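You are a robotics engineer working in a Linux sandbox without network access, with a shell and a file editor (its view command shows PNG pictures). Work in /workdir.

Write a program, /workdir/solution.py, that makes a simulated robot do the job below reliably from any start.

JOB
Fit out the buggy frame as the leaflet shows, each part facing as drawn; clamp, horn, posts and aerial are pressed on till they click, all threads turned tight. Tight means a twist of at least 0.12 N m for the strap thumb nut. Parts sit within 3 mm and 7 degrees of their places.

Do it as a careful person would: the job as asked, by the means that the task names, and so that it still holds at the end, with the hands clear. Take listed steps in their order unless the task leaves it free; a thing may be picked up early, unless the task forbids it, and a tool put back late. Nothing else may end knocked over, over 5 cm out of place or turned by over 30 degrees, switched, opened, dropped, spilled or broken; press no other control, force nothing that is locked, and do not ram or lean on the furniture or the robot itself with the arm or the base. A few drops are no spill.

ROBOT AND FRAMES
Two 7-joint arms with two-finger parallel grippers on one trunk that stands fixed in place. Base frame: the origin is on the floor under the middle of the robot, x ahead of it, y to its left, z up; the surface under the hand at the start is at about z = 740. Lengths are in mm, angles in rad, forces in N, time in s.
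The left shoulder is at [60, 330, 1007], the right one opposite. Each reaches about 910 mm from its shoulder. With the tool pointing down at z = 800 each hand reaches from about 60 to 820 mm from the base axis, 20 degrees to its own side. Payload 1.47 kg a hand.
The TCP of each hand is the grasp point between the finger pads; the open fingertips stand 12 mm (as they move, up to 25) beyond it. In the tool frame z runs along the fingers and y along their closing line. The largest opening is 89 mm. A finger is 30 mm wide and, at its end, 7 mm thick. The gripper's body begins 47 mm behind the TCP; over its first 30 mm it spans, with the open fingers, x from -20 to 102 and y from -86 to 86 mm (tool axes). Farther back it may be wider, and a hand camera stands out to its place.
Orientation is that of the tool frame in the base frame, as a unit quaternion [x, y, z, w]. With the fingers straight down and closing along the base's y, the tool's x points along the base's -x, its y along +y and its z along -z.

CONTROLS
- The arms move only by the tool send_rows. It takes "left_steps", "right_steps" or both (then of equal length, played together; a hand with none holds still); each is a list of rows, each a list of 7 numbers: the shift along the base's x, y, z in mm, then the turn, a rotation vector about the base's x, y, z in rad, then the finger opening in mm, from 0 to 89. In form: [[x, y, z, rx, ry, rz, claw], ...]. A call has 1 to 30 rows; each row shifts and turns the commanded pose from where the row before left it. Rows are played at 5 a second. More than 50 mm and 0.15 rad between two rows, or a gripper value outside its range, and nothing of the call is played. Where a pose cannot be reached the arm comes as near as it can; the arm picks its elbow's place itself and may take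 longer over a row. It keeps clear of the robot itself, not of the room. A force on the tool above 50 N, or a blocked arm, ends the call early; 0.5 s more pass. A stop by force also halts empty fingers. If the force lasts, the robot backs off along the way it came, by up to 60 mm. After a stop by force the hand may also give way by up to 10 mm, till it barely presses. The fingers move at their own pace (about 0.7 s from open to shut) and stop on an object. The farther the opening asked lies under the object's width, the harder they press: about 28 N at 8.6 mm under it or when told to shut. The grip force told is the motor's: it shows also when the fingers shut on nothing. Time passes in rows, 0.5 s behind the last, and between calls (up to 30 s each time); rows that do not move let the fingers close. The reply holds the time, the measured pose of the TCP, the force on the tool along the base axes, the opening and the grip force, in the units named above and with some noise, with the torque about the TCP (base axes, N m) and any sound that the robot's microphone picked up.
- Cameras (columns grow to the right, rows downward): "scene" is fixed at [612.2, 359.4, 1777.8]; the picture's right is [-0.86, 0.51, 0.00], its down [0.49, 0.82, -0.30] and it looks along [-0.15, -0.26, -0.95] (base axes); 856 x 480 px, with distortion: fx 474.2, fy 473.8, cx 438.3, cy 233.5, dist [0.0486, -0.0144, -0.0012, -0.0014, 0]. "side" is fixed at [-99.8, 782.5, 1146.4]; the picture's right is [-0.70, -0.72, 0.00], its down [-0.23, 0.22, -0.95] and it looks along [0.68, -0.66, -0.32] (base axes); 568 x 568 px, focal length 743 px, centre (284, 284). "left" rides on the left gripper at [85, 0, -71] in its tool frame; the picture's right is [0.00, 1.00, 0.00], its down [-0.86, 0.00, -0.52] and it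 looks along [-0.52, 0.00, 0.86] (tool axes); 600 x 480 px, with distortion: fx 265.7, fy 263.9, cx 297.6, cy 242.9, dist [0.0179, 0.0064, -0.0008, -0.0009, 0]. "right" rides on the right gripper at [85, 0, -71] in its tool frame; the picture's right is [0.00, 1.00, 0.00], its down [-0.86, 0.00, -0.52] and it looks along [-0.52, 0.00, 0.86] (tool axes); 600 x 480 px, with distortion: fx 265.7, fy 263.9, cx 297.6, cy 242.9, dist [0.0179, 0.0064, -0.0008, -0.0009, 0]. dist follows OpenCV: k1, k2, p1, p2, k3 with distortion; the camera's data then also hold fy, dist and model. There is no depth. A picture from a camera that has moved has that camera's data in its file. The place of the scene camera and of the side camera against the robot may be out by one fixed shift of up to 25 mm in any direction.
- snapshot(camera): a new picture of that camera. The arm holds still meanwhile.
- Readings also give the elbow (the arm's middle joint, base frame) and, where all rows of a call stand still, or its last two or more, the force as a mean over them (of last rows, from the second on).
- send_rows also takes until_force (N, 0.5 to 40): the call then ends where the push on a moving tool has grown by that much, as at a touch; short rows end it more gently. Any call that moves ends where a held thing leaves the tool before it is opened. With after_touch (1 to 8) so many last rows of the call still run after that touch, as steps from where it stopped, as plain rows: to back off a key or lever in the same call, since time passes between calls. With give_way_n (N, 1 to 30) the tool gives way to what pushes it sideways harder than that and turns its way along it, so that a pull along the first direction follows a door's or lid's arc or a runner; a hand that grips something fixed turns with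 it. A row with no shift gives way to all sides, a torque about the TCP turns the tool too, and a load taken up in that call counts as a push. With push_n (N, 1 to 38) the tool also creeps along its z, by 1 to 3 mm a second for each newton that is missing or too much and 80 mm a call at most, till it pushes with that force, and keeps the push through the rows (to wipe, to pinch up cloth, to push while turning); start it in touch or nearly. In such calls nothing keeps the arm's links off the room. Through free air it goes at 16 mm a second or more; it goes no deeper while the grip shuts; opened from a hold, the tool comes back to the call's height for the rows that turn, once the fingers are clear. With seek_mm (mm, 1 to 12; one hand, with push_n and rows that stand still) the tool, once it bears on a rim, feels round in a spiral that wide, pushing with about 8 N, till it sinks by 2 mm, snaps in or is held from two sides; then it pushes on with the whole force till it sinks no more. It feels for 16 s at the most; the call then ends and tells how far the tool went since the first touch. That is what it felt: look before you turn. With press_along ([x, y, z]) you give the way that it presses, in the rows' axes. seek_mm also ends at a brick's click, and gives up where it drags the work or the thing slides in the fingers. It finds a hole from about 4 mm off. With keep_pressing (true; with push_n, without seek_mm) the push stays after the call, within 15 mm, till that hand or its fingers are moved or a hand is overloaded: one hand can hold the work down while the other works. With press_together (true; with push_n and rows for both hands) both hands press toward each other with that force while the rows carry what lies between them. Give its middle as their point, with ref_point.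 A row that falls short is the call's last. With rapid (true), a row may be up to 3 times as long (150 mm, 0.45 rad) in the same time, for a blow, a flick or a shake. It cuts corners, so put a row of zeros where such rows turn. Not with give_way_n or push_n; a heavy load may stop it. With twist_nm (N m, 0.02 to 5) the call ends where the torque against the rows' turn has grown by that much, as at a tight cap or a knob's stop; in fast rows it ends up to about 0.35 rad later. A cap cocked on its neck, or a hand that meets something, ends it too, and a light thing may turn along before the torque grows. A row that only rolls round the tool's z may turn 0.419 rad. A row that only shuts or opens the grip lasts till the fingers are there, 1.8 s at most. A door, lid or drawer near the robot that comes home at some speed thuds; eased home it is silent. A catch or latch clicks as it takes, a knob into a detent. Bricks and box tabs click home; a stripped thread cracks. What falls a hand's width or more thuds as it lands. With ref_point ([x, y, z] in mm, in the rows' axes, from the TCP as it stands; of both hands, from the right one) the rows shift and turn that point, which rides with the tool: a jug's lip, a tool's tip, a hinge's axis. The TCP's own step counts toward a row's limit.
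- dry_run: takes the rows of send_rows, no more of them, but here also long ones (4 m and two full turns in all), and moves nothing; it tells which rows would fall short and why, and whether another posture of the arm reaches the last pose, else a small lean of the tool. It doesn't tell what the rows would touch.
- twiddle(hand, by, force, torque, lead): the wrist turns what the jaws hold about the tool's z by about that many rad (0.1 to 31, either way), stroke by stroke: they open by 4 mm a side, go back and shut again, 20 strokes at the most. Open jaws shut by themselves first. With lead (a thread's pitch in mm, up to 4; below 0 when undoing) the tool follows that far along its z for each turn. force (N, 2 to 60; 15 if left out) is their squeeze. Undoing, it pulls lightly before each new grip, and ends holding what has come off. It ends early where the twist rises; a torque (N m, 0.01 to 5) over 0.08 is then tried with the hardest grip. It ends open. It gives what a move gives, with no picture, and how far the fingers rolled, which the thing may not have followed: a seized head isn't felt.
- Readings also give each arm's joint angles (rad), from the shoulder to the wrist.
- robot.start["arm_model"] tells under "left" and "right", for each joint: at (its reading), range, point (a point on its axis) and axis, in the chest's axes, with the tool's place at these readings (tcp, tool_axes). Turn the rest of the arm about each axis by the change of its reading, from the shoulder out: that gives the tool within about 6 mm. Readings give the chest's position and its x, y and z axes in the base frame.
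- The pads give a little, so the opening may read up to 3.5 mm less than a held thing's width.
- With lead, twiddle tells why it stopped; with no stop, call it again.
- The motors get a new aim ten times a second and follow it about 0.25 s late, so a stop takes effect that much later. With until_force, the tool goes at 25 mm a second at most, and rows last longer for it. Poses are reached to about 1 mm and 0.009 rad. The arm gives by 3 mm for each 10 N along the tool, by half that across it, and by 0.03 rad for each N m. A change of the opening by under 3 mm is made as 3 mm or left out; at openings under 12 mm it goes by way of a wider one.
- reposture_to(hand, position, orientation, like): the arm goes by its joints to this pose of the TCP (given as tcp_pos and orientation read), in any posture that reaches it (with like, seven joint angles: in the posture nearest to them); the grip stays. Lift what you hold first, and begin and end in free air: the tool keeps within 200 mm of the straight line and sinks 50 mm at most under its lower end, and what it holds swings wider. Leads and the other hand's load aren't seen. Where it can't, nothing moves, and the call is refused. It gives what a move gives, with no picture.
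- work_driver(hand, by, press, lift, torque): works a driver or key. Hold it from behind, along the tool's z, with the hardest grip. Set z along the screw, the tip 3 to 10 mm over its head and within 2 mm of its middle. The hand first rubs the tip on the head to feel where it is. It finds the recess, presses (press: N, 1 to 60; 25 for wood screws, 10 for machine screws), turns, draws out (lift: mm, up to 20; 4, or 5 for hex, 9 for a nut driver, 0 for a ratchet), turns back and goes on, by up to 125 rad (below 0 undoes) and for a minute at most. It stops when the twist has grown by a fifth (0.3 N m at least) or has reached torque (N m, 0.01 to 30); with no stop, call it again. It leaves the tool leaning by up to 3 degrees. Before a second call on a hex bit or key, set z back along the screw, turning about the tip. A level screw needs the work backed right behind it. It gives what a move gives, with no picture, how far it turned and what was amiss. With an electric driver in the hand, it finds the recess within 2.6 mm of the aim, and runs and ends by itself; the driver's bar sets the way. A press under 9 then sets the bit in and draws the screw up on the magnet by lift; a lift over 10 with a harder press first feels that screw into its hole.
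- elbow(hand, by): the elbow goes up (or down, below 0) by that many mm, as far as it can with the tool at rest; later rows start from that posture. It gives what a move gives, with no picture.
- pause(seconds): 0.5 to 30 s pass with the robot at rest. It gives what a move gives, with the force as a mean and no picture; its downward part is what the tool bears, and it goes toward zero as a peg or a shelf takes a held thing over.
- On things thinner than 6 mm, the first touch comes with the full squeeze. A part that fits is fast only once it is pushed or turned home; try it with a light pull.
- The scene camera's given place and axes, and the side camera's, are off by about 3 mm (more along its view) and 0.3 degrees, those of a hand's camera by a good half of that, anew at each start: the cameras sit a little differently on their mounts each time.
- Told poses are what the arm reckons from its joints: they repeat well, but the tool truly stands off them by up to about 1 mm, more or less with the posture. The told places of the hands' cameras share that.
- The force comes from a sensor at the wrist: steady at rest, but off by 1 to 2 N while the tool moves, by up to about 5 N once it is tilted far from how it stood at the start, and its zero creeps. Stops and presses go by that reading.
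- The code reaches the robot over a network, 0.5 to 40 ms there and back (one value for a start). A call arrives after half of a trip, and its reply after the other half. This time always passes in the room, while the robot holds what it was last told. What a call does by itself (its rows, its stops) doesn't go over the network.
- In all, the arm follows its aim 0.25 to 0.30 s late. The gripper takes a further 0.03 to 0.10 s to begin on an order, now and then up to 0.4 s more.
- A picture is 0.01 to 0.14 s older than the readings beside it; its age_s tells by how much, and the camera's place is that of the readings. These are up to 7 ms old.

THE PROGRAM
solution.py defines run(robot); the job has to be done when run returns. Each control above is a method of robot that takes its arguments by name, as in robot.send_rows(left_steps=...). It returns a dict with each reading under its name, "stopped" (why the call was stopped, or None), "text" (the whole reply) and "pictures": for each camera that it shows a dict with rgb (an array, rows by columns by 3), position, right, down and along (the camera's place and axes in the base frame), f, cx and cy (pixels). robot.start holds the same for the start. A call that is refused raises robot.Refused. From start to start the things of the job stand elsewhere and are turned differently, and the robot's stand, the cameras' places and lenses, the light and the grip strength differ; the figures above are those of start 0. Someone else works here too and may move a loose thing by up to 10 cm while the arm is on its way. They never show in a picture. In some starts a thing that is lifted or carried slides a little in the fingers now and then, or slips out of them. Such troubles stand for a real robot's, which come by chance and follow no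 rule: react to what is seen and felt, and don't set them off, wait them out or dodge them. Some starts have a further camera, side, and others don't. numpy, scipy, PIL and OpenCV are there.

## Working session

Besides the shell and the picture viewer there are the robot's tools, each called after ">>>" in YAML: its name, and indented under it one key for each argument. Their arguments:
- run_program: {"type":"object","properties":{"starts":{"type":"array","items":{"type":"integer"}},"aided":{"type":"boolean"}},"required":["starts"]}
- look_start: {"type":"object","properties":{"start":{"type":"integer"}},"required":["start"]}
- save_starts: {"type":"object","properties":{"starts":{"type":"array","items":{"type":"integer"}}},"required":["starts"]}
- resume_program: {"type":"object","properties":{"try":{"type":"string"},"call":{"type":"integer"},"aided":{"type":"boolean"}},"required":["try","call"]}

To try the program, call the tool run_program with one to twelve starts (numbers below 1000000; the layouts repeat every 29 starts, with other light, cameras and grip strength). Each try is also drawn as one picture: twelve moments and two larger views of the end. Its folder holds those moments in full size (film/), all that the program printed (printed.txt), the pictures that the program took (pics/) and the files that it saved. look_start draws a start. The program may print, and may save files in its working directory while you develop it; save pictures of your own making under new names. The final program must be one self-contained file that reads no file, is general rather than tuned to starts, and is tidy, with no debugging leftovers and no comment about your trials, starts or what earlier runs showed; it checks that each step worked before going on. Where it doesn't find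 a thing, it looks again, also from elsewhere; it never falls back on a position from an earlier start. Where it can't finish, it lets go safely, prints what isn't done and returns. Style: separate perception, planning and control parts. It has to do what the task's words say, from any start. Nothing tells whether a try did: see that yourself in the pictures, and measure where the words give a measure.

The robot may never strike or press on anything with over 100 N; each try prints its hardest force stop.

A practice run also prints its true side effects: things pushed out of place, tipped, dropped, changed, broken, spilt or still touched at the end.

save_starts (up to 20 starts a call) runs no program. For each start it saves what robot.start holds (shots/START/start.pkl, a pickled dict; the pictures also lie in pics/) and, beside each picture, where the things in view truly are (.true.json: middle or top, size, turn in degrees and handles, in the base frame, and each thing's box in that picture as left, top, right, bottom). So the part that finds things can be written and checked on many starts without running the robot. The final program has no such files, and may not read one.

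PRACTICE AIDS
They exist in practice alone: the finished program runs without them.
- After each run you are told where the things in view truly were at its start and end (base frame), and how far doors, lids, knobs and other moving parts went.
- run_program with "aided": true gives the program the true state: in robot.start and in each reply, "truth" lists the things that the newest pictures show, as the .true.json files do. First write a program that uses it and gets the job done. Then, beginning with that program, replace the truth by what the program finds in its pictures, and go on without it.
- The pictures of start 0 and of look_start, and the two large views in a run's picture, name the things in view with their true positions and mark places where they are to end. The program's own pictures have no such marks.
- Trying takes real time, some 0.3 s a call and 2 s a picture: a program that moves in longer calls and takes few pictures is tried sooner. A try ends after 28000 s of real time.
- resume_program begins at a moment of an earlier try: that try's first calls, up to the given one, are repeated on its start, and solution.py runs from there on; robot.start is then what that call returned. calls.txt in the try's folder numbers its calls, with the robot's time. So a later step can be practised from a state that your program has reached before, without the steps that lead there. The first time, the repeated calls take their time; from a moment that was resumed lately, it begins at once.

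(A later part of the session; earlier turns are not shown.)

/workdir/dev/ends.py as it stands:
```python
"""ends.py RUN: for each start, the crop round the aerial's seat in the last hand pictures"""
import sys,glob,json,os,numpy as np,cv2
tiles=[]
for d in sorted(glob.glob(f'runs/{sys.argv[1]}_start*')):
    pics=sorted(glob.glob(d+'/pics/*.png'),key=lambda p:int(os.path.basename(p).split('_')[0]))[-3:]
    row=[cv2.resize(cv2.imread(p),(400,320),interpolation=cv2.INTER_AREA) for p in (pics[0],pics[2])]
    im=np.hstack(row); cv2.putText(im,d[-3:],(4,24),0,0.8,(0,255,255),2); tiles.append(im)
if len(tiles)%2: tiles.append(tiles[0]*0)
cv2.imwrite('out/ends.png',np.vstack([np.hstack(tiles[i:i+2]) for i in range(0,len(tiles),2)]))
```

>>> run_program:
  starts: [223,224,225,226,227,228,229,230,231,232]

```text
start 223: the program ran to its end; ended at 1243 s after 695 calls; force stops 0; side effects: none; picture: runs/053_start223/film.png
truly, at the start (base frame, mm): buggy motor middle [498.0, 348.0, 758.0], turned -140.0 degrees; speed controller middle [808.0, 191.0, 751.0], turned 144.0 degrees; receiver middle [423.0, 169.0, 749.0], turned -104.0 degrees; steering servo middle [383.0, -135.0, 762.0], turned 59.0 degrees; drive pack middle [372.0, 285.0, 751.0], turned 83.0 degrees; pack strap middle [449.0, -105.0, 749.0], turned -95.0 degrees; front buffer middle [525.0, 250.0, 749.0], turned -87.0 degrees; buffer brace middle [372.0, -306.0, 748.0], turned -103.0 degrees; short red damper stay middle [651.0, -255.0, 767.0], turned -83.0 degrees; tall blue damper stay middle [657.0, -311.0, 774.0], turned -83.0 degrees; motor clamp middle [414.0, 41.0, 748.0], turned -83.0 degrees; strap thumb nut middle [418.0, -241.0, 746.0], turned -115.0 degrees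; body post middle [539.0, -266.0, 778.0], turned -83.0 degrees; strap thumb nut middle [349.0, -254.0, 746.0], turned 179.0 degrees; body post middle [546.0, -325.0, 778.0], turned -83.0 degrees; servo horn middle [361.0, -69.0, 746.0], turned -29.0 degrees
truly, at the end (base frame, mm): buggy motor middle [620.0, 80.0, 762.0], turned -89.0 degrees; speed controller middle [618.0, 19.0, 755.0], turned 91.0 degrees; receiver middle [619.0, -23.0, 753.0], turned -89.0 degrees; steering servo middle [620.0, -66.0, 766.0], turned -89.0 degrees; drive pack middle [545.0, 6.0, 755.0], turned -89.0 degrees; pack strap middle [545.0, 5.0, 776.0], turned -89.0 degrees; front buffer middle [585.0, -182.0, 753.0], turned -90.0 degrees; buffer brace middle [585.0, -179.0, 770.0], turned -90.0 degrees; short red damper stay middle [584.0, -121.0, 789.0], turned 91.0 degrees; tall blue damper stay middle [581.0, 136.0, 796.0], turned 91.0 degrees; motor clamp middle [620.0, 73.0, 767.0], turned -89.0 degrees; strap thumb nut middle [546.0, -72.0, 779.0], turned 78.0 degrees; body post middle [613.0, -179.0, 797.0], turned -41.0 degrees; strap thumb nut middle [544.0, 84.0, 779.0], turned -14.0 degrees; body post middle [557.0, -180.0, 797.0], turned -67.0 degrees; servo horn middle [611.0, -76.0, 791.0], turned -89.0 degrees
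motor: the motor is not home
horn: the horn is not home
nut: the nut slipped
All parts are fitted.

start 224: the program ran to its end; ended at 1272 s after 744 calls; force stops 0; side effects: none; picture: runs/053_start224/film.png
truly, at the start (base frame, mm): buggy motor middle [746.0, 202.0, 758.0], turned -9.0 degrees; speed controller middle [458.0, 185.0, 751.0], turned -126.0 degrees; receiver middle [451.0, 253.0, 749.0], turned -47.0 degrees; steering servo middle [427.0, -269.0, 762.0], turned -161.0 degrees; drive pack middle [453.0, 46.0, 751.0], turned 178.0 degrees; pack strap middle [488.0, -97.0, 749.0], turned -90.0 degrees; front buffer middle [509.0, 317.0, 749.0], turned 95.0 degrees; buffer brace middle [420.0, -123.0, 748.0], turned -26.0 degrees; short red damper stay middle [684.0, -272.0, 767.0], turned -90.0 degrees; tall blue damper stay middle [684.0, -328.0, 774.0], turned -90.0 degrees; motor clamp middle [629.0, 351.0, 748.0], turned 96.0 degrees; strap thumb nut middle [446.0, -19.0, 746.0], turned 157.0 degrees; body post middle [572.0, -269.0, 778.0], turned -90.0 degrees; strap thumb nut middle [813.0, -290.0, 746.0], turned 154.0 degrees; body post middle [572.0, -329.0, 778.0], turned -90.0 degrees; servo horn middle [610.0, -240.0, 749.0], turned 90.0 degrees
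truly, at the end (base frame, mm): buggy motor middle [672.0, 79.0, 762.0], turned -91.0 degrees; speed controller middle [668.0, 18.0, 755.0], turned -91.0 degrees; receiver middle [668.0, -23.0, 753.0], turned 89.0 degrees; steering servo middle [667.0, -66.0, 766.0], turned -91.0 degrees; drive pack middle [594.0, 8.0, 755.0], turned -91.0 degrees; pack strap middle [595.0, 8.0, 776.0], turned 89.0 degrees; front buffer middle [628.0, -181.0, 753.0], turned -91.0 degrees; buffer brace middle [629.0, -179.0, 770.0], turned 89.0 degrees; short red damper stay middle [629.0, -121.0, 789.0], turned 89.0 degrees; tall blue damper stay middle [635.0, 137.0, 796.0], turned -91.0 degrees; motor clamp middle [671.0, 72.0, 767.0], turned -91.0 degrees; strap thumb nut middle [593.0, -70.0, 779.0], turned 26.0 degrees; body post middle [657.0, -180.0, 797.0], turned 149.0 degrees; strap thumb nut middle [596.0, 86.0, 779.0], turned 43.0 degrees; body post middle [601.0, -179.0, 797.0], turned -75.0 degrees; servo horn middle [658.0, -76.0, 791.0], turned -92.0 degrees
motor: the motor is not home
pack: the pack slipped
pack: the pack moved in the fingers
nut: the nut slipped
aerial: the aerial moved in the fingers
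aerial: the aerial does not click
All parts are fitted.

start 225: the program ran to its end; ended at 1359 s after 841 calls; force stops 0; side effects: none; picture: runs/053_start225/film.png
truly, at the start (base frame, mm): buggy motor middle [637.0, 204.0, 758.0], turned 85.0 degrees; speed controller middle [420.0, 163.0, 751.0], turned 9.0 degrees; receiver middle [249.0, -156.0, 749.0], turned 53.0 degrees; steering servo middle [280.0, -385.0, 762.0], turned 78.0 degrees; drive pack middle [318.0, 0.0, 751.0], turned -104.0 degrees; pack strap middle [331.0, -199.0, 749.0], turned -90.0 degrees; front buffer middle [544.0, 105.0, 749.0], turned -97.0 degrees; buffer brace middle [268.0, -245.0, 748.0], turned 147.0 degrees; short red damper stay middle [563.0, -373.0, 767.0], turned -90.0 degrees; tall blue damper stay middle [563.0, -429.0, 774.0], turned -90.0 degrees; motor clamp middle [346.0, 205.0, 748.0], turned -72.0 degrees; strap thumb nut middle [329.0, -468.0, 746.0], turned -25.0 degrees; body post middle [451.0, -372.0, 778.0], turned -90.0 degrees; strap thumb nut middle [485.0, -343.0, 750.0], turned 18.0 degrees; body post middle [451.0, -432.0, 778.0], turned -90.0 degrees; servo horn middle [409.0, -369.0, 755.0], turned 5.0 degrees
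truly, at the end (base frame, mm): buggy motor middle [515.0, -23.0, 762.0], turned -92.0 degrees; speed controller middle [510.0, -83.0, 755.0], turned 87.0 degrees; receiver middle [509.0, -125.0, 753.0], turned 88.0 degrees; steering servo middle [507.0, -169.0, 766.0], turned -92.0 degrees; drive pack middle [436.0, -92.0, 755.0], turned -93.0 degrees; pack strap middle [436.0, -92.0, 776.0], turned -92.0 degrees; front buffer middle [466.0, -282.0, 753.0], turned -92.0 degrees; buffer brace middle [466.0, -279.0, 770.0], turned 88.0 degrees; short red damper stay middle [469.0, -222.0, 789.0], turned -93.0 degrees; tall blue damper stay middle [480.0, 36.0, 796.0], turned 88.0 degrees; motor clamp middle [515.0, -29.0, 767.0], turned 88.0 degrees; strap thumb nut middle [440.0, -14.0, 779.0], turned -87.0 degrees; body post middle [494.0, -281.0, 797.0], turned -106.0 degrees; strap thumb nut middle [433.0, -170.0, 779.0], turned -113.0 degrees; body post middle [438.0, -278.0, 797.0], turned -107.0 degrees; servo horn middle [497.0, -178.0, 791.0], turned -93.0 degrees
motor: the motor is not where it was
motor: the motor is not where it was
motor: the motor is not where it was
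motor: the motor is not found
motor: the motor is not found
motor: the motor is not home
pack: the pack is not where it was
All parts are fitted.

start 226: the program ran to its end; ended at 1244 s after 707 calls; force stops 0; side effects: none; picture: runs/053_start226/film.png
truly, at the start (base frame, mm): buggy motor middle [489.0, 420.0, 758.0], turned -23.0 degrees; speed controller middle [794.0, 336.0, 751.0], turned 50.0 degrees; receiver middle [380.0, 392.0, 749.0], turned -179.0 degrees; steering servo middle [365.0, -222.0, 762.0], turned 18.0 degrees; drive pack middle [402.0, 132.0, 751.0], turned -89.0 degrees; pack strap middle [444.0, -65.0, 749.0], turned -87.0 degrees; front buffer middle [479.0, 261.0, 749.0], turned 107.0 degrees; buffer brace middle [342.0, 195.0, 748.0], turned 171.0 degrees; short red damper stay middle [650.0, -203.0, 767.0], turned -90.0 degrees; tall blue damper stay middle [650.0, -259.0, 774.0], turned -90.0 degrees; motor clamp middle [567.0, 339.0, 748.0], turned 103.0 degrees; strap thumb nut middle [350.0, -13.0, 746.0], turned -108.0 degrees; body post middle [538.0, -201.0, 778.0], turned -90.0 degrees; strap thumb nut middle [401.0, -168.0, 746.0], turned -111.0 degrees; body post middle [538.0, -261.0, 778.0], turned -90.0 degrees; servo horn middle [784.0, -263.0, 746.0], turned -143.0 degrees
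truly, at the end (base frame, mm): buggy motor middle [618.0, 130.0, 762.0], turned -89.0 degrees; speed controller middle [617.0, 69.0, 755.0], turned 91.0 degrees; receiver middle [617.0, 28.0, 753.0], turned 91.0 degrees; steering servo middle [618.0, -16.0, 766.0], turned -89.0 degrees; drive pack middle [543.0, 57.0, 755.0], turned -89.0 degrees; pack strap middle [543.0, 56.0, 776.0], turned 91.0 degrees; front buffer middle [583.0, -132.0, 753.0], turned -90.0 degrees; buffer brace middle [583.0, -129.0, 770.0], turned -89.0 degrees; short red damper stay middle [582.0, -71.0, 789.0], turned -89.0 degrees; tall blue damper stay middle [579.0, 187.0, 796.0], turned -89.0 degrees; motor clamp middle [618.0, 124.0, 767.0], turned -89.0 degrees; strap thumb nut middle [543.0, -21.0, 779.0], turned 34.0 degrees; body post middle [611.0, -129.0, 797.0], turned -29.0 degrees; strap thumb nut middle [542.0, 135.0, 779.0], turned 171.0 degrees; body post middle [555.0, -129.0, 797.0], turned 121.0 degrees; servo horn middle [609.0, -26.0, 791.0], turned -90.0 degrees
controller: the controller slipped
motor: the motor is not home
aerial: the aerial moved in the fingers
aerial: the aerial moved in the fingers
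All parts are fitted.

start 227: the program ran to its end; ended at 913 s after 715 calls; force stops 0; side effects: none; picture: runs/053_start227/film.png
truly, at the start (base frame, mm): buggy motor middle [837.0, 334.0, 758.0], turned -134.0 degrees; speed controller middle [637.0, 335.0, 751.0], turned 48.0 degrees; receiver middle [537.0, 298.0, 749.0], turned 125.0 degrees; steering servo middle [461.0, -314.0, 762.0], turned 108.0 degrees; drive pack middle [497.0, 110.0, 751.0], turned -106.0 degrees; pack strap middle [558.0, -80.0, 749.0], turned -91.0 degrees; front buffer middle [628.0, 204.0, 749.0], turned -89.0 degrees; buffer brace middle [487.0, -99.0, 748.0], turned 126.0 degrees; short red damper stay middle [748.0, -243.0, 767.0], turned -76.0 degrees; tall blue damper stay middle [762.0, -297.0, 774.0], turned -76.0 degrees; motor clamp middle [454.0, 320.0, 748.0], turned -79.0 degrees; strap thumb nut middle [479.0, -171.0, 746.0], turned 150.0 degrees; body post middle [639.0, -268.0, 778.0], turned -76.0 degrees; strap thumb nut middle [880.0, -225.0, 746.0], turned -177.0 degrees; body post middle [654.0, -326.0, 778.0], turned -76.0 degrees; servo horn middle [529.0, -265.0, 746.0], turned -44.0 degrees
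truly, at the end (base frame, mm): buggy motor middle [719.0, 79.0, 762.0], turned -90.0 degrees; speed controller middle [716.0, 18.0, 755.0], turned 90.0 degrees; receiver middle [716.0, -24.0, 753.0], turned -90.0 degrees; steering servo middle [717.0, -66.0, 766.0], turned -90.0 degrees; drive pack middle [642.0, 6.0, 755.0], turned -90.0 degrees; pack strap middle [558.0, -80.0, 749.0], turned -91.0 degrees; front buffer middle [666.0, -159.0, 782.0], turned -83.0 degrees; buffer brace middle [487.0, -99.0, 748.0], turned 126.0 degrees; short red damper stay middle [748.0, -243.0, 767.0], turned -76.0 degrees; tall blue damper stay middle [762.0, -297.0, 774.0], turned -76.0 degrees; motor clamp middle [718.0, 72.0, 767.0], turned -90.0 degrees; strap thumb nut middle [479.0, -171.0, 746.0], turned 150.0 degrees; body post middle [639.0, -268.0, 778.0], turned -76.0 degrees; strap thumb nut middle [880.0, -225.0, 746.0], turned -177.0 degrees; body post middle [654.0, -326.0, 778.0], turned -76.0 degrees; servo horn middle [708.0, -77.0, 791.0], turned -89.0 degrees
servo: the servo moved in the fingers
clamp: the clamp moved in the fingers
buffer: the buffer moved in the fingers
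buffer: the buffer moved in the fingers
buffer: the buffer slipped
buffer: the fingers missed the buffer
buffer: no grip on the buffer holds good
buffer: no grip on the buffer holds good
buffer: no grip on the buffer holds good
buffer: no grip on the buffer holds good
buffer: no grip on the buffer holds good
buffer: no grip on the buffer holds good
buffer: no grip on the buffer holds good
buffer: no grip on the buffer holds good
buffer: no grip on the buffer holds good
buffer: no grip on the buffer holds good
buffer: no grip on the buffer holds good
buffer: no grip on the buffer holds good
buffer: no grip on the buffer holds good
Giving up: the buffer could not be fitted.
Not done: buffer, strap, brace, nut, tall stay, short stay, post, aerial.

start 228: the program ran to its end; ended at 1290 s after 711 calls; force stops 0; side effects: none; picture: runs/053_start228/film.png
truly, at the start (base frame, mm): buggy motor middle [452.0, 221.0, 758.0], turned -175.0 degrees; speed controller middle [339.0, 148.0, 751.0], turned 112.0 degrees; receiver middle [485.0, 279.0, 749.0], turned -46.0 degrees; steering servo middle [257.0, -160.0, 762.0], turned -175.0 degrees; drive pack middle [280.0, 32.0, 751.0], turned 106.0 degrees; pack strap middle [320.0, -167.0, 749.0], turned -81.0 degrees; front buffer middle [442.0, 159.0, 749.0], turned -91.0 degrees; buffer brace middle [319.0, -439.0, 748.0], turned 36.0 degrees; short red damper stay middle [550.0, -293.0, 767.0], turned -91.0 degrees; tall blue damper stay middle [549.0, -349.0, 774.0], turned -91.0 degrees; motor clamp middle [408.0, 302.0, 748.0], turned -153.0 degrees; strap thumb nut middle [303.0, -342.0, 746.0], turned -167.0 degrees; body post middle [438.0, -290.0, 778.0], turned -91.0 degrees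; strap thumb nut middle [265.0, -296.0, 746.0], turned -83.0 degrees; body post middle [437.0, -350.0, 778.0], turned -91.0 degrees; servo horn middle [633.0, -260.0, 746.0], turned 38.0 degrees
truly, at the end (base frame, mm): buggy motor middle [517.0, 32.0, 762.0], turned -90.0 degrees; speed controller middle [514.0, -29.0, 755.0], turned -90.0 degrees; receiver middle [515.0, -71.0, 753.0], turned -90.0 degrees; steering servo middle [514.0, -114.0, 766.0], turned -90.0 degrees; drive pack middle [441.0, -41.0, 755.0], turned 90.0 degrees; pack strap middle [441.0, -41.0, 776.0], turned 90.0 degrees; front buffer middle [478.0, -229.0, 753.0], turned -90.0 degrees; buffer brace middle [478.0, -226.0, 770.0], turned -90.0 degrees; short red damper stay middle [478.0, -168.0, 789.0], turned 90.0 degrees; tall blue damper stay middle [478.0, 89.0, 796.0], turned -90.0 degrees; motor clamp middle [517.0, 25.0, 767.0], turned -90.0 degrees; strap thumb nut middle [441.0, 37.0, 779.0], turned 60.0 degrees; body post middle [506.0, -227.0, 797.0], turned -45.0 degrees; strap thumb nut middle [440.0, -119.0, 779.0], turned -49.0 degrees; body post middle [450.0, -227.0, 797.0], turned -74.0 degrees; servo horn middle [505.0, -124.0, 791.0], turned -88.0 degrees
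motor: the motor is not home
pack: the pack slipped
pack: the pack slipped
pack: the pack moved in the fingers
brace: the brace moved in the fingers
All parts are fitted.

start 229: the program ran to its end; ended at 1090 s after 582 calls; force stops 0; side effects: none; picture: runs/053_start229/film.png
truly, at the start (base frame, mm): buggy motor middle [562.0, 347.0, 762.0], turned 92.0 degrees; speed controller middle [377.0, 332.0, 751.0], turned -130.0 degrees; receiver middle [657.0, 203.0, 749.0], turned -89.0 degrees; steering servo middle [276.0, -122.0, 762.0], turned -115.0 degrees; drive pack middle [278.0, 1.0, 751.0], turned 90.0 degrees; pack strap middle [342.0, -92.0, 749.0], turned -84.0 degrees; front buffer middle [406.0, 223.0, 749.0], turned -94.0 degrees; buffer brace middle [286.0, 164.0, 748.0], turned 28.0 degrees; short red damper stay middle [554.0, -256.0, 767.0], turned -87.0 degrees; tall blue damper stay middle [557.0, -312.0, 774.0], turned -87.0 degrees; motor clamp middle [459.0, 314.0, 748.0], turned -147.0 degrees; strap thumb nut middle [291.0, -222.0, 746.0], turned 13.0 degrees; body post middle [442.0, -259.0, 778.0], turned -87.0 degrees; strap thumb nut middle [604.0, -96.0, 746.0], turned -106.0 degrees; body post middle [445.0, -319.0, 778.0], turned -87.0 degrees; servo horn middle [296.0, -323.0, 746.0], turned -54.0 degrees
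truly, at the end (base frame, mm): buggy motor middle [518.0, 77.0, 762.0], turned -90.0 degrees; speed controller middle [517.0, 16.0, 755.0], turned 90.0 degrees; receiver middle [517.0, -26.0, 753.0], turned 91.0 degrees; steering servo middle [517.0, -68.0, 766.0], turned -90.0 degrees; drive pack middle [443.0, 4.0, 755.0], turned -90.0 degrees; pack strap middle [443.0, 5.0, 776.0], turned 90.0 degrees; front buffer middle [481.0, -184.0, 753.0], turned -90.0 degrees; buffer brace middle [481.0, -182.0, 770.0], turned -90.0 degrees; short red damper stay middle [481.0, -124.0, 789.0], turned 89.0 degrees; tall blue damper stay middle [482.0, 135.0, 796.0], turned 90.0 degrees; motor clamp middle [519.0, 70.0, 767.0], turned -90.0 degrees; strap thumb nut middle [443.0, 82.0, 779.0], turned -177.0 degrees; body post middle [509.0, -182.0, 797.0], turned 136.0 degrees; strap thumb nut middle [443.0, -74.0, 779.0], turned 93.0 degrees; body post middle [453.0, -182.0, 797.0], turned -86.0 degrees; servo horn middle [508.0, -78.0, 791.0], turned -92.0 degrees
All parts are fitted.

start 230: the program ran to its end; ended at 1291 s after 760 calls; force stops 0; side effects: none; picture: runs/053_start230/film.png
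truly, at the start (base frame, mm): buggy motor middle [509.0, 262.0, 758.0], turned -143.0 degrees; speed controller middle [676.0, 202.0, 751.0], turned -21.0 degrees; receiver middle [387.0, 131.0, 749.0], turned -148.0 degrees; steering servo middle [269.0, -390.0, 762.0], turned 33.0 degrees; drive pack middle [294.0, 11.0, 751.0], turned 131.0 degrees; pack strap middle [328.0, -196.0, 749.0], turned -78.0 degrees; front buffer middle [550.0, 112.0, 749.0], turned -91.0 degrees; buffer brace middle [256.0, -271.0, 748.0], turned 178.0 degrees; short red damper stay middle [564.0, -364.0, 767.0], turned -93.0 degrees; tall blue damper stay middle [561.0, -420.0, 774.0], turned -93.0 degrees; motor clamp middle [298.0, 166.0, 748.0], turned -49.0 degrees; strap thumb nut middle [324.0, -453.0, 746.0], turned 141.0 degrees; body post middle [452.0, -356.0, 778.0], turned -93.0 degrees; strap thumb nut middle [641.0, -325.0, 746.0], turned -97.0 degrees; body post middle [449.0, -416.0, 778.0], turned -93.0 degrees; servo horn middle [322.0, -370.0, 746.0], turned -142.0 degrees
truly, at the end (base frame, mm): buggy motor middle [516.0, -26.0, 762.0], turned -90.0 degrees; speed controller middle [515.0, -86.0, 755.0], turned -90.0 degrees; receiver middle [514.0, -128.0, 753.0], turned 90.0 degrees; steering servo middle [515.0, -171.0, 766.0], turned -90.0 degrees; drive pack middle [441.0, -98.0, 755.0], turned -90.0 degrees; pack strap middle [441.0, -98.0, 776.0], turned -90.0 degrees; front buffer middle [478.0, -287.0, 753.0], turned -90.0 degrees; buffer brace middle [478.0, -284.0, 770.0], turned -90.0 degrees; short red damper stay middle [478.0, -226.0, 789.0], turned -90.0 degrees; tall blue damper stay middle [479.0, 32.0, 796.0], turned -90.0 degrees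; motor clamp middle [517.0, -32.0, 767.0], turned 90.0 degrees; strap thumb nut middle [441.0, -20.0, 779.0], turned -101.0 degrees; body post middle [450.0, -284.0, 797.0], turned -114.0 degrees; strap thumb nut middle [440.0, -176.0, 779.0], turned 75.0 degrees; body post middle [506.0, -284.0, 797.0], turned 42.0 degrees; servo horn middle [506.0, -181.0, 791.0], turned -88.0 degrees
controller: the controller is no longer square in the fingers
controller: the controller moved in the fingers
motor: the motor is not home
clamp: the clamp moved in the fingers
post: the post moved in the fingers
post: the post moved in the fingers
post: the post is no longer square in the fingers
aerial: the aerial moved in the fingers
aerial: the aerial moved in the fingers
aerial: the aerial does not click
All parts are fitted.

start 231: the program ran to its end; ended at 1249 s after 703 calls; force stops 0; side effects: none; picture: runs/053_start231/film.png
truly, at the start (base frame, mm): buggy motor middle [718.0, 223.0, 758.0], turned 142.0 degrees; speed controller middle [642.0, 259.0, 751.0], turned -111.0 degrees; receiver middle [351.0, 238.0, 749.0], turned -50.0 degrees; steering servo middle [230.0, -244.0, 762.0], turned 145.0 degrees; drive pack middle [278.0, 191.0, 751.0], turned -91.0 degrees; pack strap middle [344.0, -106.0, 749.0], turned -88.0 degrees; front buffer middle [452.0, 214.0, 749.0], turned -90.0 degrees; buffer brace middle [260.0, -108.0, 748.0], turned -130.0 degrees; short red damper stay middle [550.0, -253.0, 767.0], turned -90.0 degrees; tall blue damper stay middle [550.0, -309.0, 774.0], turned -90.0 degrees; motor clamp middle [300.0, 40.0, 748.0], turned 90.0 degrees; strap thumb nut middle [293.0, -187.0, 746.0], turned -3.0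 degrees; body post middle [438.0, -251.0, 778.0], turned -90.0 degrees; strap thumb nut middle [352.0, -357.0, 746.0], turned -23.0 degrees; body post middle [438.0, -311.0, 778.0], turned -90.0 degrees; servo horn middle [372.0, -230.0, 752.0], turned 113.0 degrees
truly, at the end (base frame, mm): buggy motor middle [519.0, 74.0, 762.0], turned -91.0 degrees; speed controller middle [516.0, 13.0, 755.0], turned -91.0 degrees; receiver middle [516.0, -29.0, 753.0], turned 89.0 degrees; steering servo middle [516.0, -72.0, 766.0], turned -91.0 degrees; drive pack middle [442.0, 2.0, 755.0], turned 89.0 degrees; pack strap middle [443.0, 2.0, 776.0], turned 89.0 degrees; front buffer middle [478.0, -187.0, 753.0], turned -90.0 degrees; buffer brace middle [478.0, -185.0, 770.0], turned 89.0 degrees; short red damper stay middle [479.0, -127.0, 789.0], turned -91.0 degrees; tall blue damper stay middle [481.0, 132.0, 796.0], turned -91.0 degrees; motor clamp middle [519.0, 67.0, 767.0], turned 89.0 degrees; strap thumb nut middle [441.0, -76.0, 779.0], turned 95.0 degrees; body post middle [506.0, -185.0, 797.0], turned -30.0 degrees; strap thumb nut middle [443.0, 80.0, 779.0], turned 69.0 degrees; body post middle [450.0, -184.0, 797.0], turned -61.0 degrees; servo horn middle [507.0, -82.0, 791.0], turned -94.0 degrees
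motor: the motor is not home
pack: the pack is not where it was
horn: the horn slipped
All parts are fitted.

start 232: the program ran to its end; ended at 1191 s after 683 calls; force stops 0; side effects: none; picture: runs/053_start232/film.png
truly, at the start (base frame, mm): buggy motor middle [557.0, 420.0, 758.0], turned 94.0 degrees; speed controller middle [462.0, 416.0, 751.0], turned 44.0 degrees; receiver middle [356.0, 371.0, 749.0], turned -46.0 degrees; steering servo middle [397.0, -137.0, 762.0], turned -110.0 degrees; drive pack middle [393.0, 224.0, 751.0], turned 168.0 degrees; pack strap middle [453.0, 13.0, 749.0], turned -92.0 degrees; front buffer middle [470.0, 301.0, 749.0], turned -86.0 degrees; buffer brace middle [355.0, 111.0, 748.0], turned 163.0 degrees; short red damper stay middle [636.0, -145.0, 767.0], turned -87.0 degrees; tall blue damper stay middle [639.0, -201.0, 774.0], turned -87.0 degrees; motor clamp middle [740.0, 376.0, 748.0], turned 102.0 degrees; strap thumb nut middle [361.0, 15.0, 746.0], turned 72.0 degrees; body post middle [524.0, -149.0, 778.0], turned -87.0 degrees; strap thumb nut middle [771.0, -178.0, 746.0], turned -18.0 degrees; body post middle [527.0, -209.0, 778.0], turned -87.0 degrees; servo horn middle [397.0, -30.0, 746.0], turned 104.0 degrees
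truly, at the end (base frame, mm): buggy motor middle [618.0, 182.0, 762.0], turned -91.0 degrees; speed controller middle [614.0, 122.0, 755.0], turned 89.0 degrees; receiver middle [613.0, 80.0, 753.0], turned -92.0 degrees; steering servo middle [612.0, 37.0, 766.0], turned -91.0 degrees; drive pack middle [539.0, 112.0, 755.0], turned -91.0 degrees; pack strap middle [540.0, 113.0, 776.0], turned -91.0 degrees; front buffer middle [572.0, -78.0, 753.0], turned -91.0 degrees; buffer brace middle [572.0, -75.0, 770.0], turned -91.0 degrees; short red damper stay middle [574.0, -17.0, 789.0], turned -91.0 degrees; tall blue damper stay middle [581.0, 241.0, 796.0], turned -91.0 degrees; motor clamp middle [617.0, 176.0, 767.0], turned 89.0 degrees; strap thumb nut middle [537.0, 34.0, 779.0], turned -100.0 degrees; body post middle [601.0, -76.0, 797.0], turned 125.0 degrees; strap thumb nut middle [541.0, 190.0, 779.0], turned -60.0 degrees; body post middle [545.0, -74.0, 797.0], turned 108.0 degrees; servo horn middle [602.0, 27.0, 791.0], turned -92.0 degrees
motor: the motor is not home
horn: the horn is not home
All parts are fitted.
```

```bash
cd /workdir && ls runs | tail -15 && cmp solution.py dev/final_v3.py && echo same && python3 dev/ends.py 053 && ls -la out/ends.png
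```

```text
048_start222
049_start211
050_start211
051_start211
052_start211
053_start223
053_start224
053_start225
053_start226
053_start227
053_start228
053_start229
053_start230
053_start231
053_start232
same
-rw-r--r-- 1 agent agent 4057619 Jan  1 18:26 out/ends.png
```

```bash
cd /workdir && cat dev/ends.py && wc -l solution.py dev/src/* && ls runs/053_start227 && tail -60 runs/053_start227/printed.txt
```

```text
"""ends.py RUN: for each start, the crop round the aerial's seat in the last hand pictures"""
import sys,glob,json,os,numpy as np,cv2
tiles=[]
for d in sorted(glob.glob(f'runs/{sys.argv[1]}_start*')):
    pics=sorted(glob.glob(d+'/pics/*.png'),key=lambda p:int(os.path.basename(p).split('_')[0]))[-3:]
    row=[cv2.resize(cv2.imread(p),(400,320),interpolation=cv2.INTER_AREA) for p in (pics[0],pics[2])]
    im=np.hstack(row); cv2.putText(im,d[-3:],(4,24),0,0.8,(0,255,255),2); tiles.append(im)
if len(tiles)%2: tiles.append(tiles[0]*0)
cv2.imwrite('out/ends.png',np.vstack([np.hstack(tiles[i:i+2]) for i in range(0,len(tiles),2)]))
  2440 solution.py
   217 dev/src/a_geometry.py
   284 dev/src/b_models.py
   274 dev/src/c_vision.py
   476 dev/src/d_search.py
   492 dev/src/e_planning.py
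   730 dev/src/f_control.py
  4913 total
calls.txt
film
film.png
pics
printed.txt
solution.py
servo: the servo moved in the fingers
clamp: the clamp moved in the fingers
buffer: the buffer moved in the fingers
buffer: the buffer moved in the fingers
buffer: the buffer slipped
buffer: the fingers missed the buffer
buffer: no grip on the buffer holds good
buffer: no grip on the buffer holds good
buffer: no grip on the buffer holds good
buffer: no grip on the buffer holds good
buffer: no grip on the buffer holds good
buffer: no grip on the buffer holds good
buffer: no grip on the buffer holds good
buffer: no grip on the buffer holds good
buffer: no grip on the buffer holds good
buffer: no grip on the buffer holds good
buffer: no grip on the buffer holds good
buffer: no grip on the buffer holds good
buffer: no grip on the buffer holds good
Giving up: the buffer could not be fitted.
Not done: buffer, strap, brace, nut, tall stay, short stay, post, aerial.
```

View /workdir/out/ends.png

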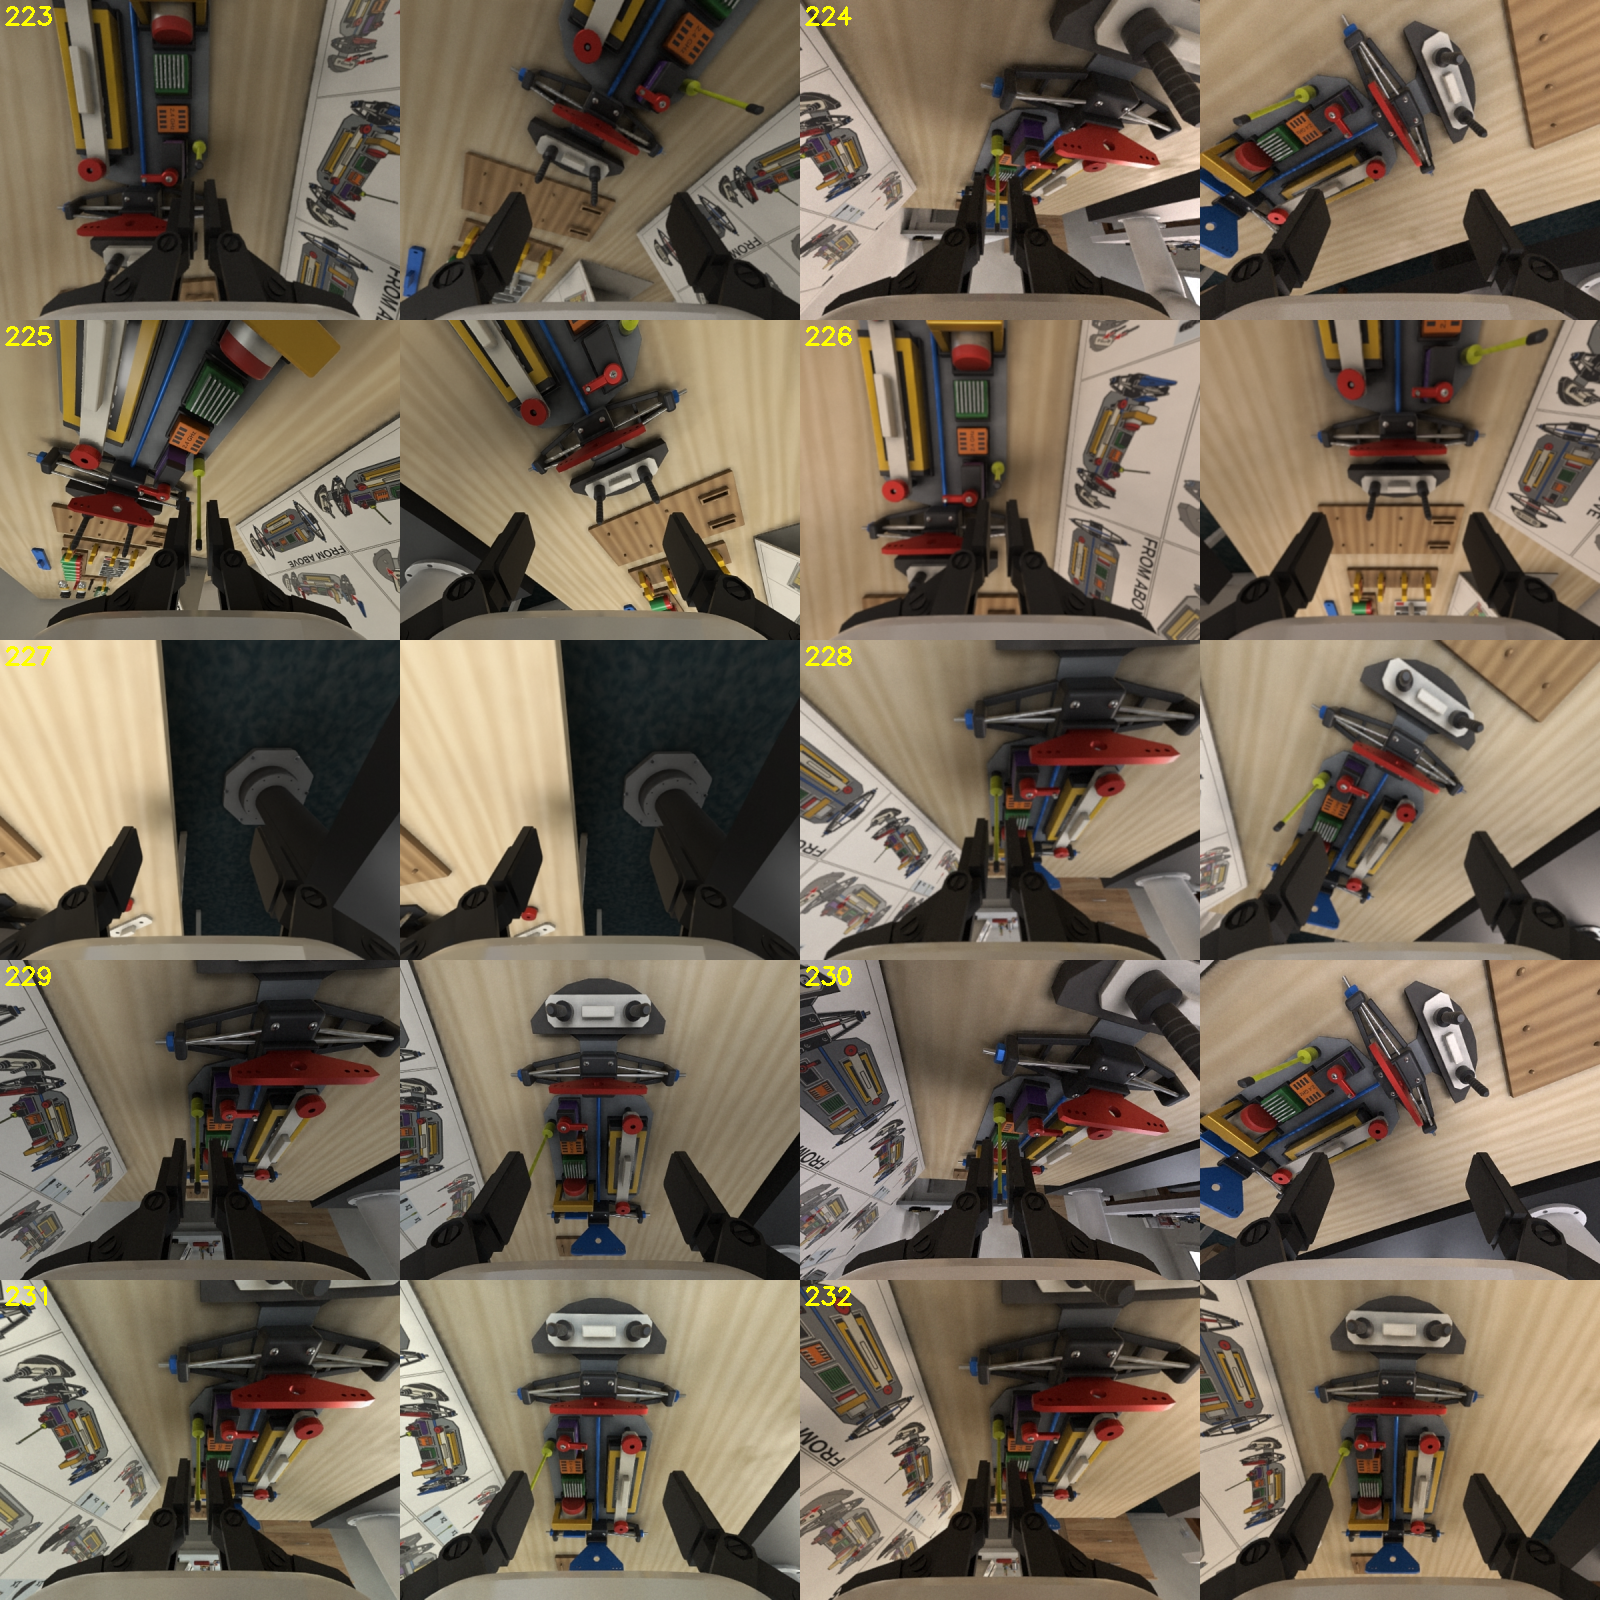

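View /workdir/runs/053_start227/film.png

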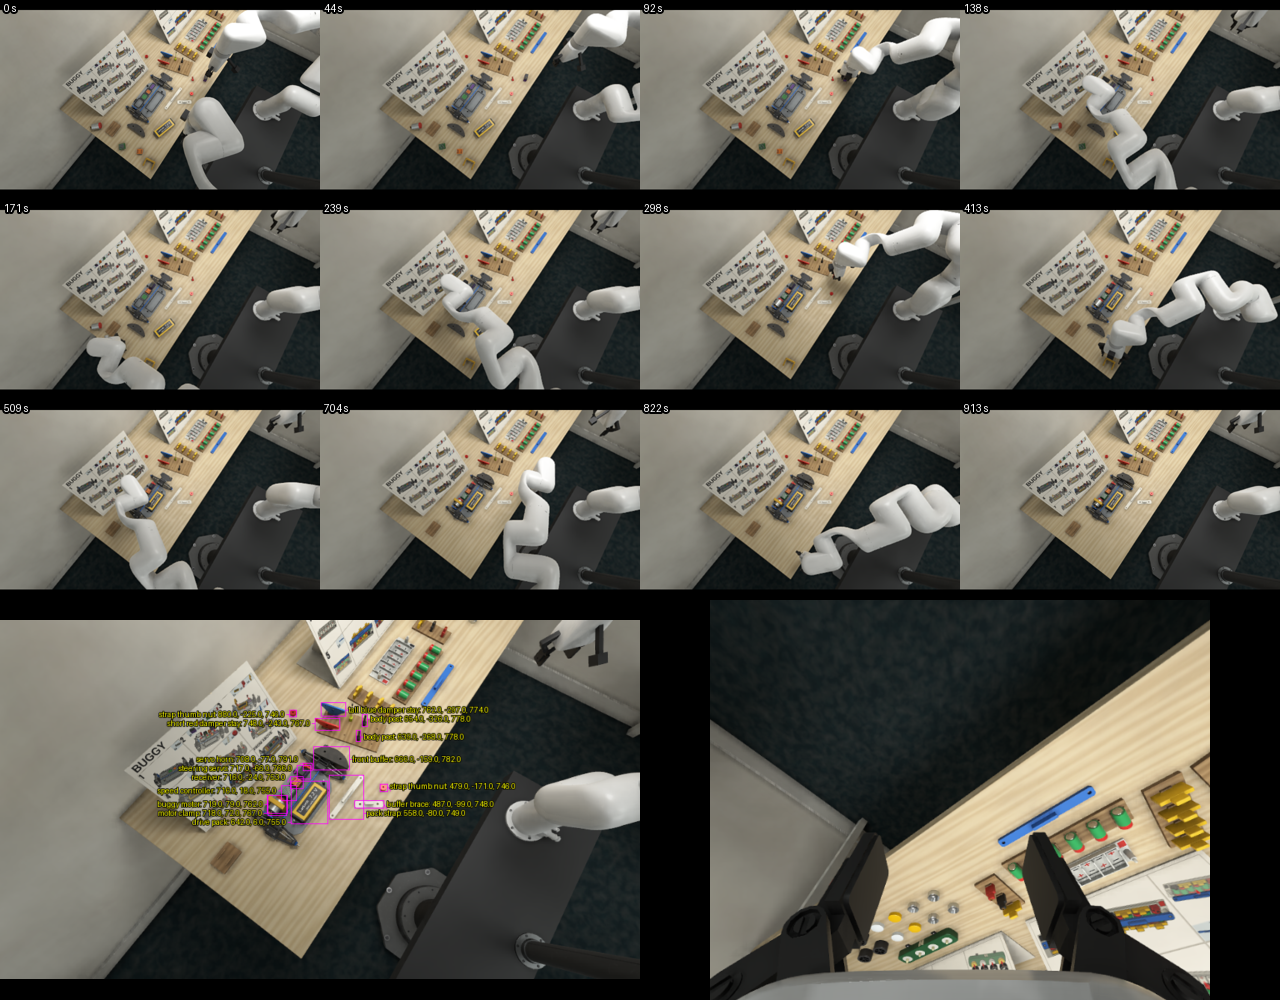

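```bash
cd /workdir && ls runs/053_start225/pics/*.png | sort -V | tail -5; ls runs/053_start225/film; echo; tail -150 runs/053_start227/calls.txt | cut -c1-170 | head -120
```

```text
runs/053_start225/pics/874_right.png
runs/053_start225/pics/876_right.png
runs/053_start225/pics/889_right.png
runs/053_start225/pics/892_right.png
runs/053_start225/pics/895_right.png
00_0s.png
01_38s.png
02_102s.png
03_145s.png
04_205s.png
05_283s.png
06_400s.png
07_548s.png
08_757s.png
09_938s.png
10_1199s.png
11_1359s.png

566 818.2 s snapshot
567 819.2 s dry_run
568 820.1 s send_rows
569 820.1 s snapshot
570 821.1 s dry_run
571 822.0 s send_rows
572 822.0 s snapshot
573 822.9 s dry_run
574 823.8 s send_rows
575 823.8 s snapshot
576 824.8 s dry_run
577 825.7 s send_rows
578 825.7 s snapshot
579 826.6 s dry_run
580 827.5 s send_rows
581 827.5 s snapshot
582 828.3 s dry_run
583 829.4 s send_rows
584 829.4 s snapshot
585 830.1 s dry_run
586 831.0 s send_rows
587 831.0 s snapshot
588 832.0 s dry_run
589 832.9 s send_rows
590 832.9 s snapshot
591 833.7 s dry_run
592 834.7 s send_rows
593 834.7 s snapshot
594 835.5 s dry_run
595 836.4 s send_rows
596 836.4 s snapshot
597 837.2 s dry_run
598 838.1 s send_rows
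599 838.1 s snapshot
600 839.0 s dry_run
601 840.0 s send_rows
602 840.0 s snapshot
603 840.8 s dry_run
604 841.7 s send_rows
605 841.7 s snapshot
606 842.5 s dry_run
607 843.6 s send_rows
608 843.6 s snapshot
609 844.3 s dry_run
610 845.2 s send_rows
611 845.2 s snapshot
612 846.1 s dry_run
613 847.0 s send_rows
614 847.0 s snapshot
615 847.9 s dry_run
616 848.8 s send_rows
617 848.8 s snapshot
618 849.5 s dry_run
619 851.2 s send_rows
620 851.2 s snapshot
621 851.9 s dry_run
622 852.8 s send_rows
623 852.8 s snapshot
624 853.6 s dry_run
625 854.5 s send_rows
626 854.5 s snapshot
627 855.2 s dry_run
628 856.2 s send_rows
629 856.2 s snapshot
630 857.0 s dry_run
631 857.9 s send_rows
632 857.9 s snapshot
633 858.7 s dry_run
634 859.6 s send_rows
635 859.6 s snapshot
636 860.5 s dry_run
637 861.5 s send_rows
638 861.5 s snapshot
639 862.3 s dry_run
640 863.2 s send_rows
641 863.2 s snapshot
642 864.2 s dry_run
643 865.1 s send_rows
644 865.1 s snapshot
645 866.0 s dry_run
646 866.9 s send_rows
647 866.9 s snapshot
648 868.0 s dry_run
649 868.9 s send_rows
650 868.9 s snapshot
651 869.8 s dry_run
652 870.7 s send_rows
653 870.7 s snapshot
654 871.6 s dry_run
655 872.5 s send_rows
656 872.5 s snapshot
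657 873.4 s dry_run
658 874.3 s send_rows
659 874.4 s snapshot
660 875.3 s dry_run
661 876.2 s send_rows
662 876.2 s snapshot
663 877.1 s dry_run
664 878.0 s send_rows
665 878.0 s snapshot
666 878.9 s dry_run
667 879.8 s send_rows
668 879.8 s snapshot
669 880.7 s dry_run
670 881.6 s send_rows
671 881.6 s snapshot
672 882.6 s dry_run
673 883.5 s send_rows
674 883.5 s snapshot
675 884.4 s dry_run
676 885.3 s send_rows
677 885.4 s snapshot
678 886.2 s dry_run
679 887.2 s send_rows
680 887.2 s snapshot
681 888.1 s dry_run
682 889.0 s send_rows
683 889.0 s snapshot
684 890.8 s elbow
685 890.8 s dry_run
```

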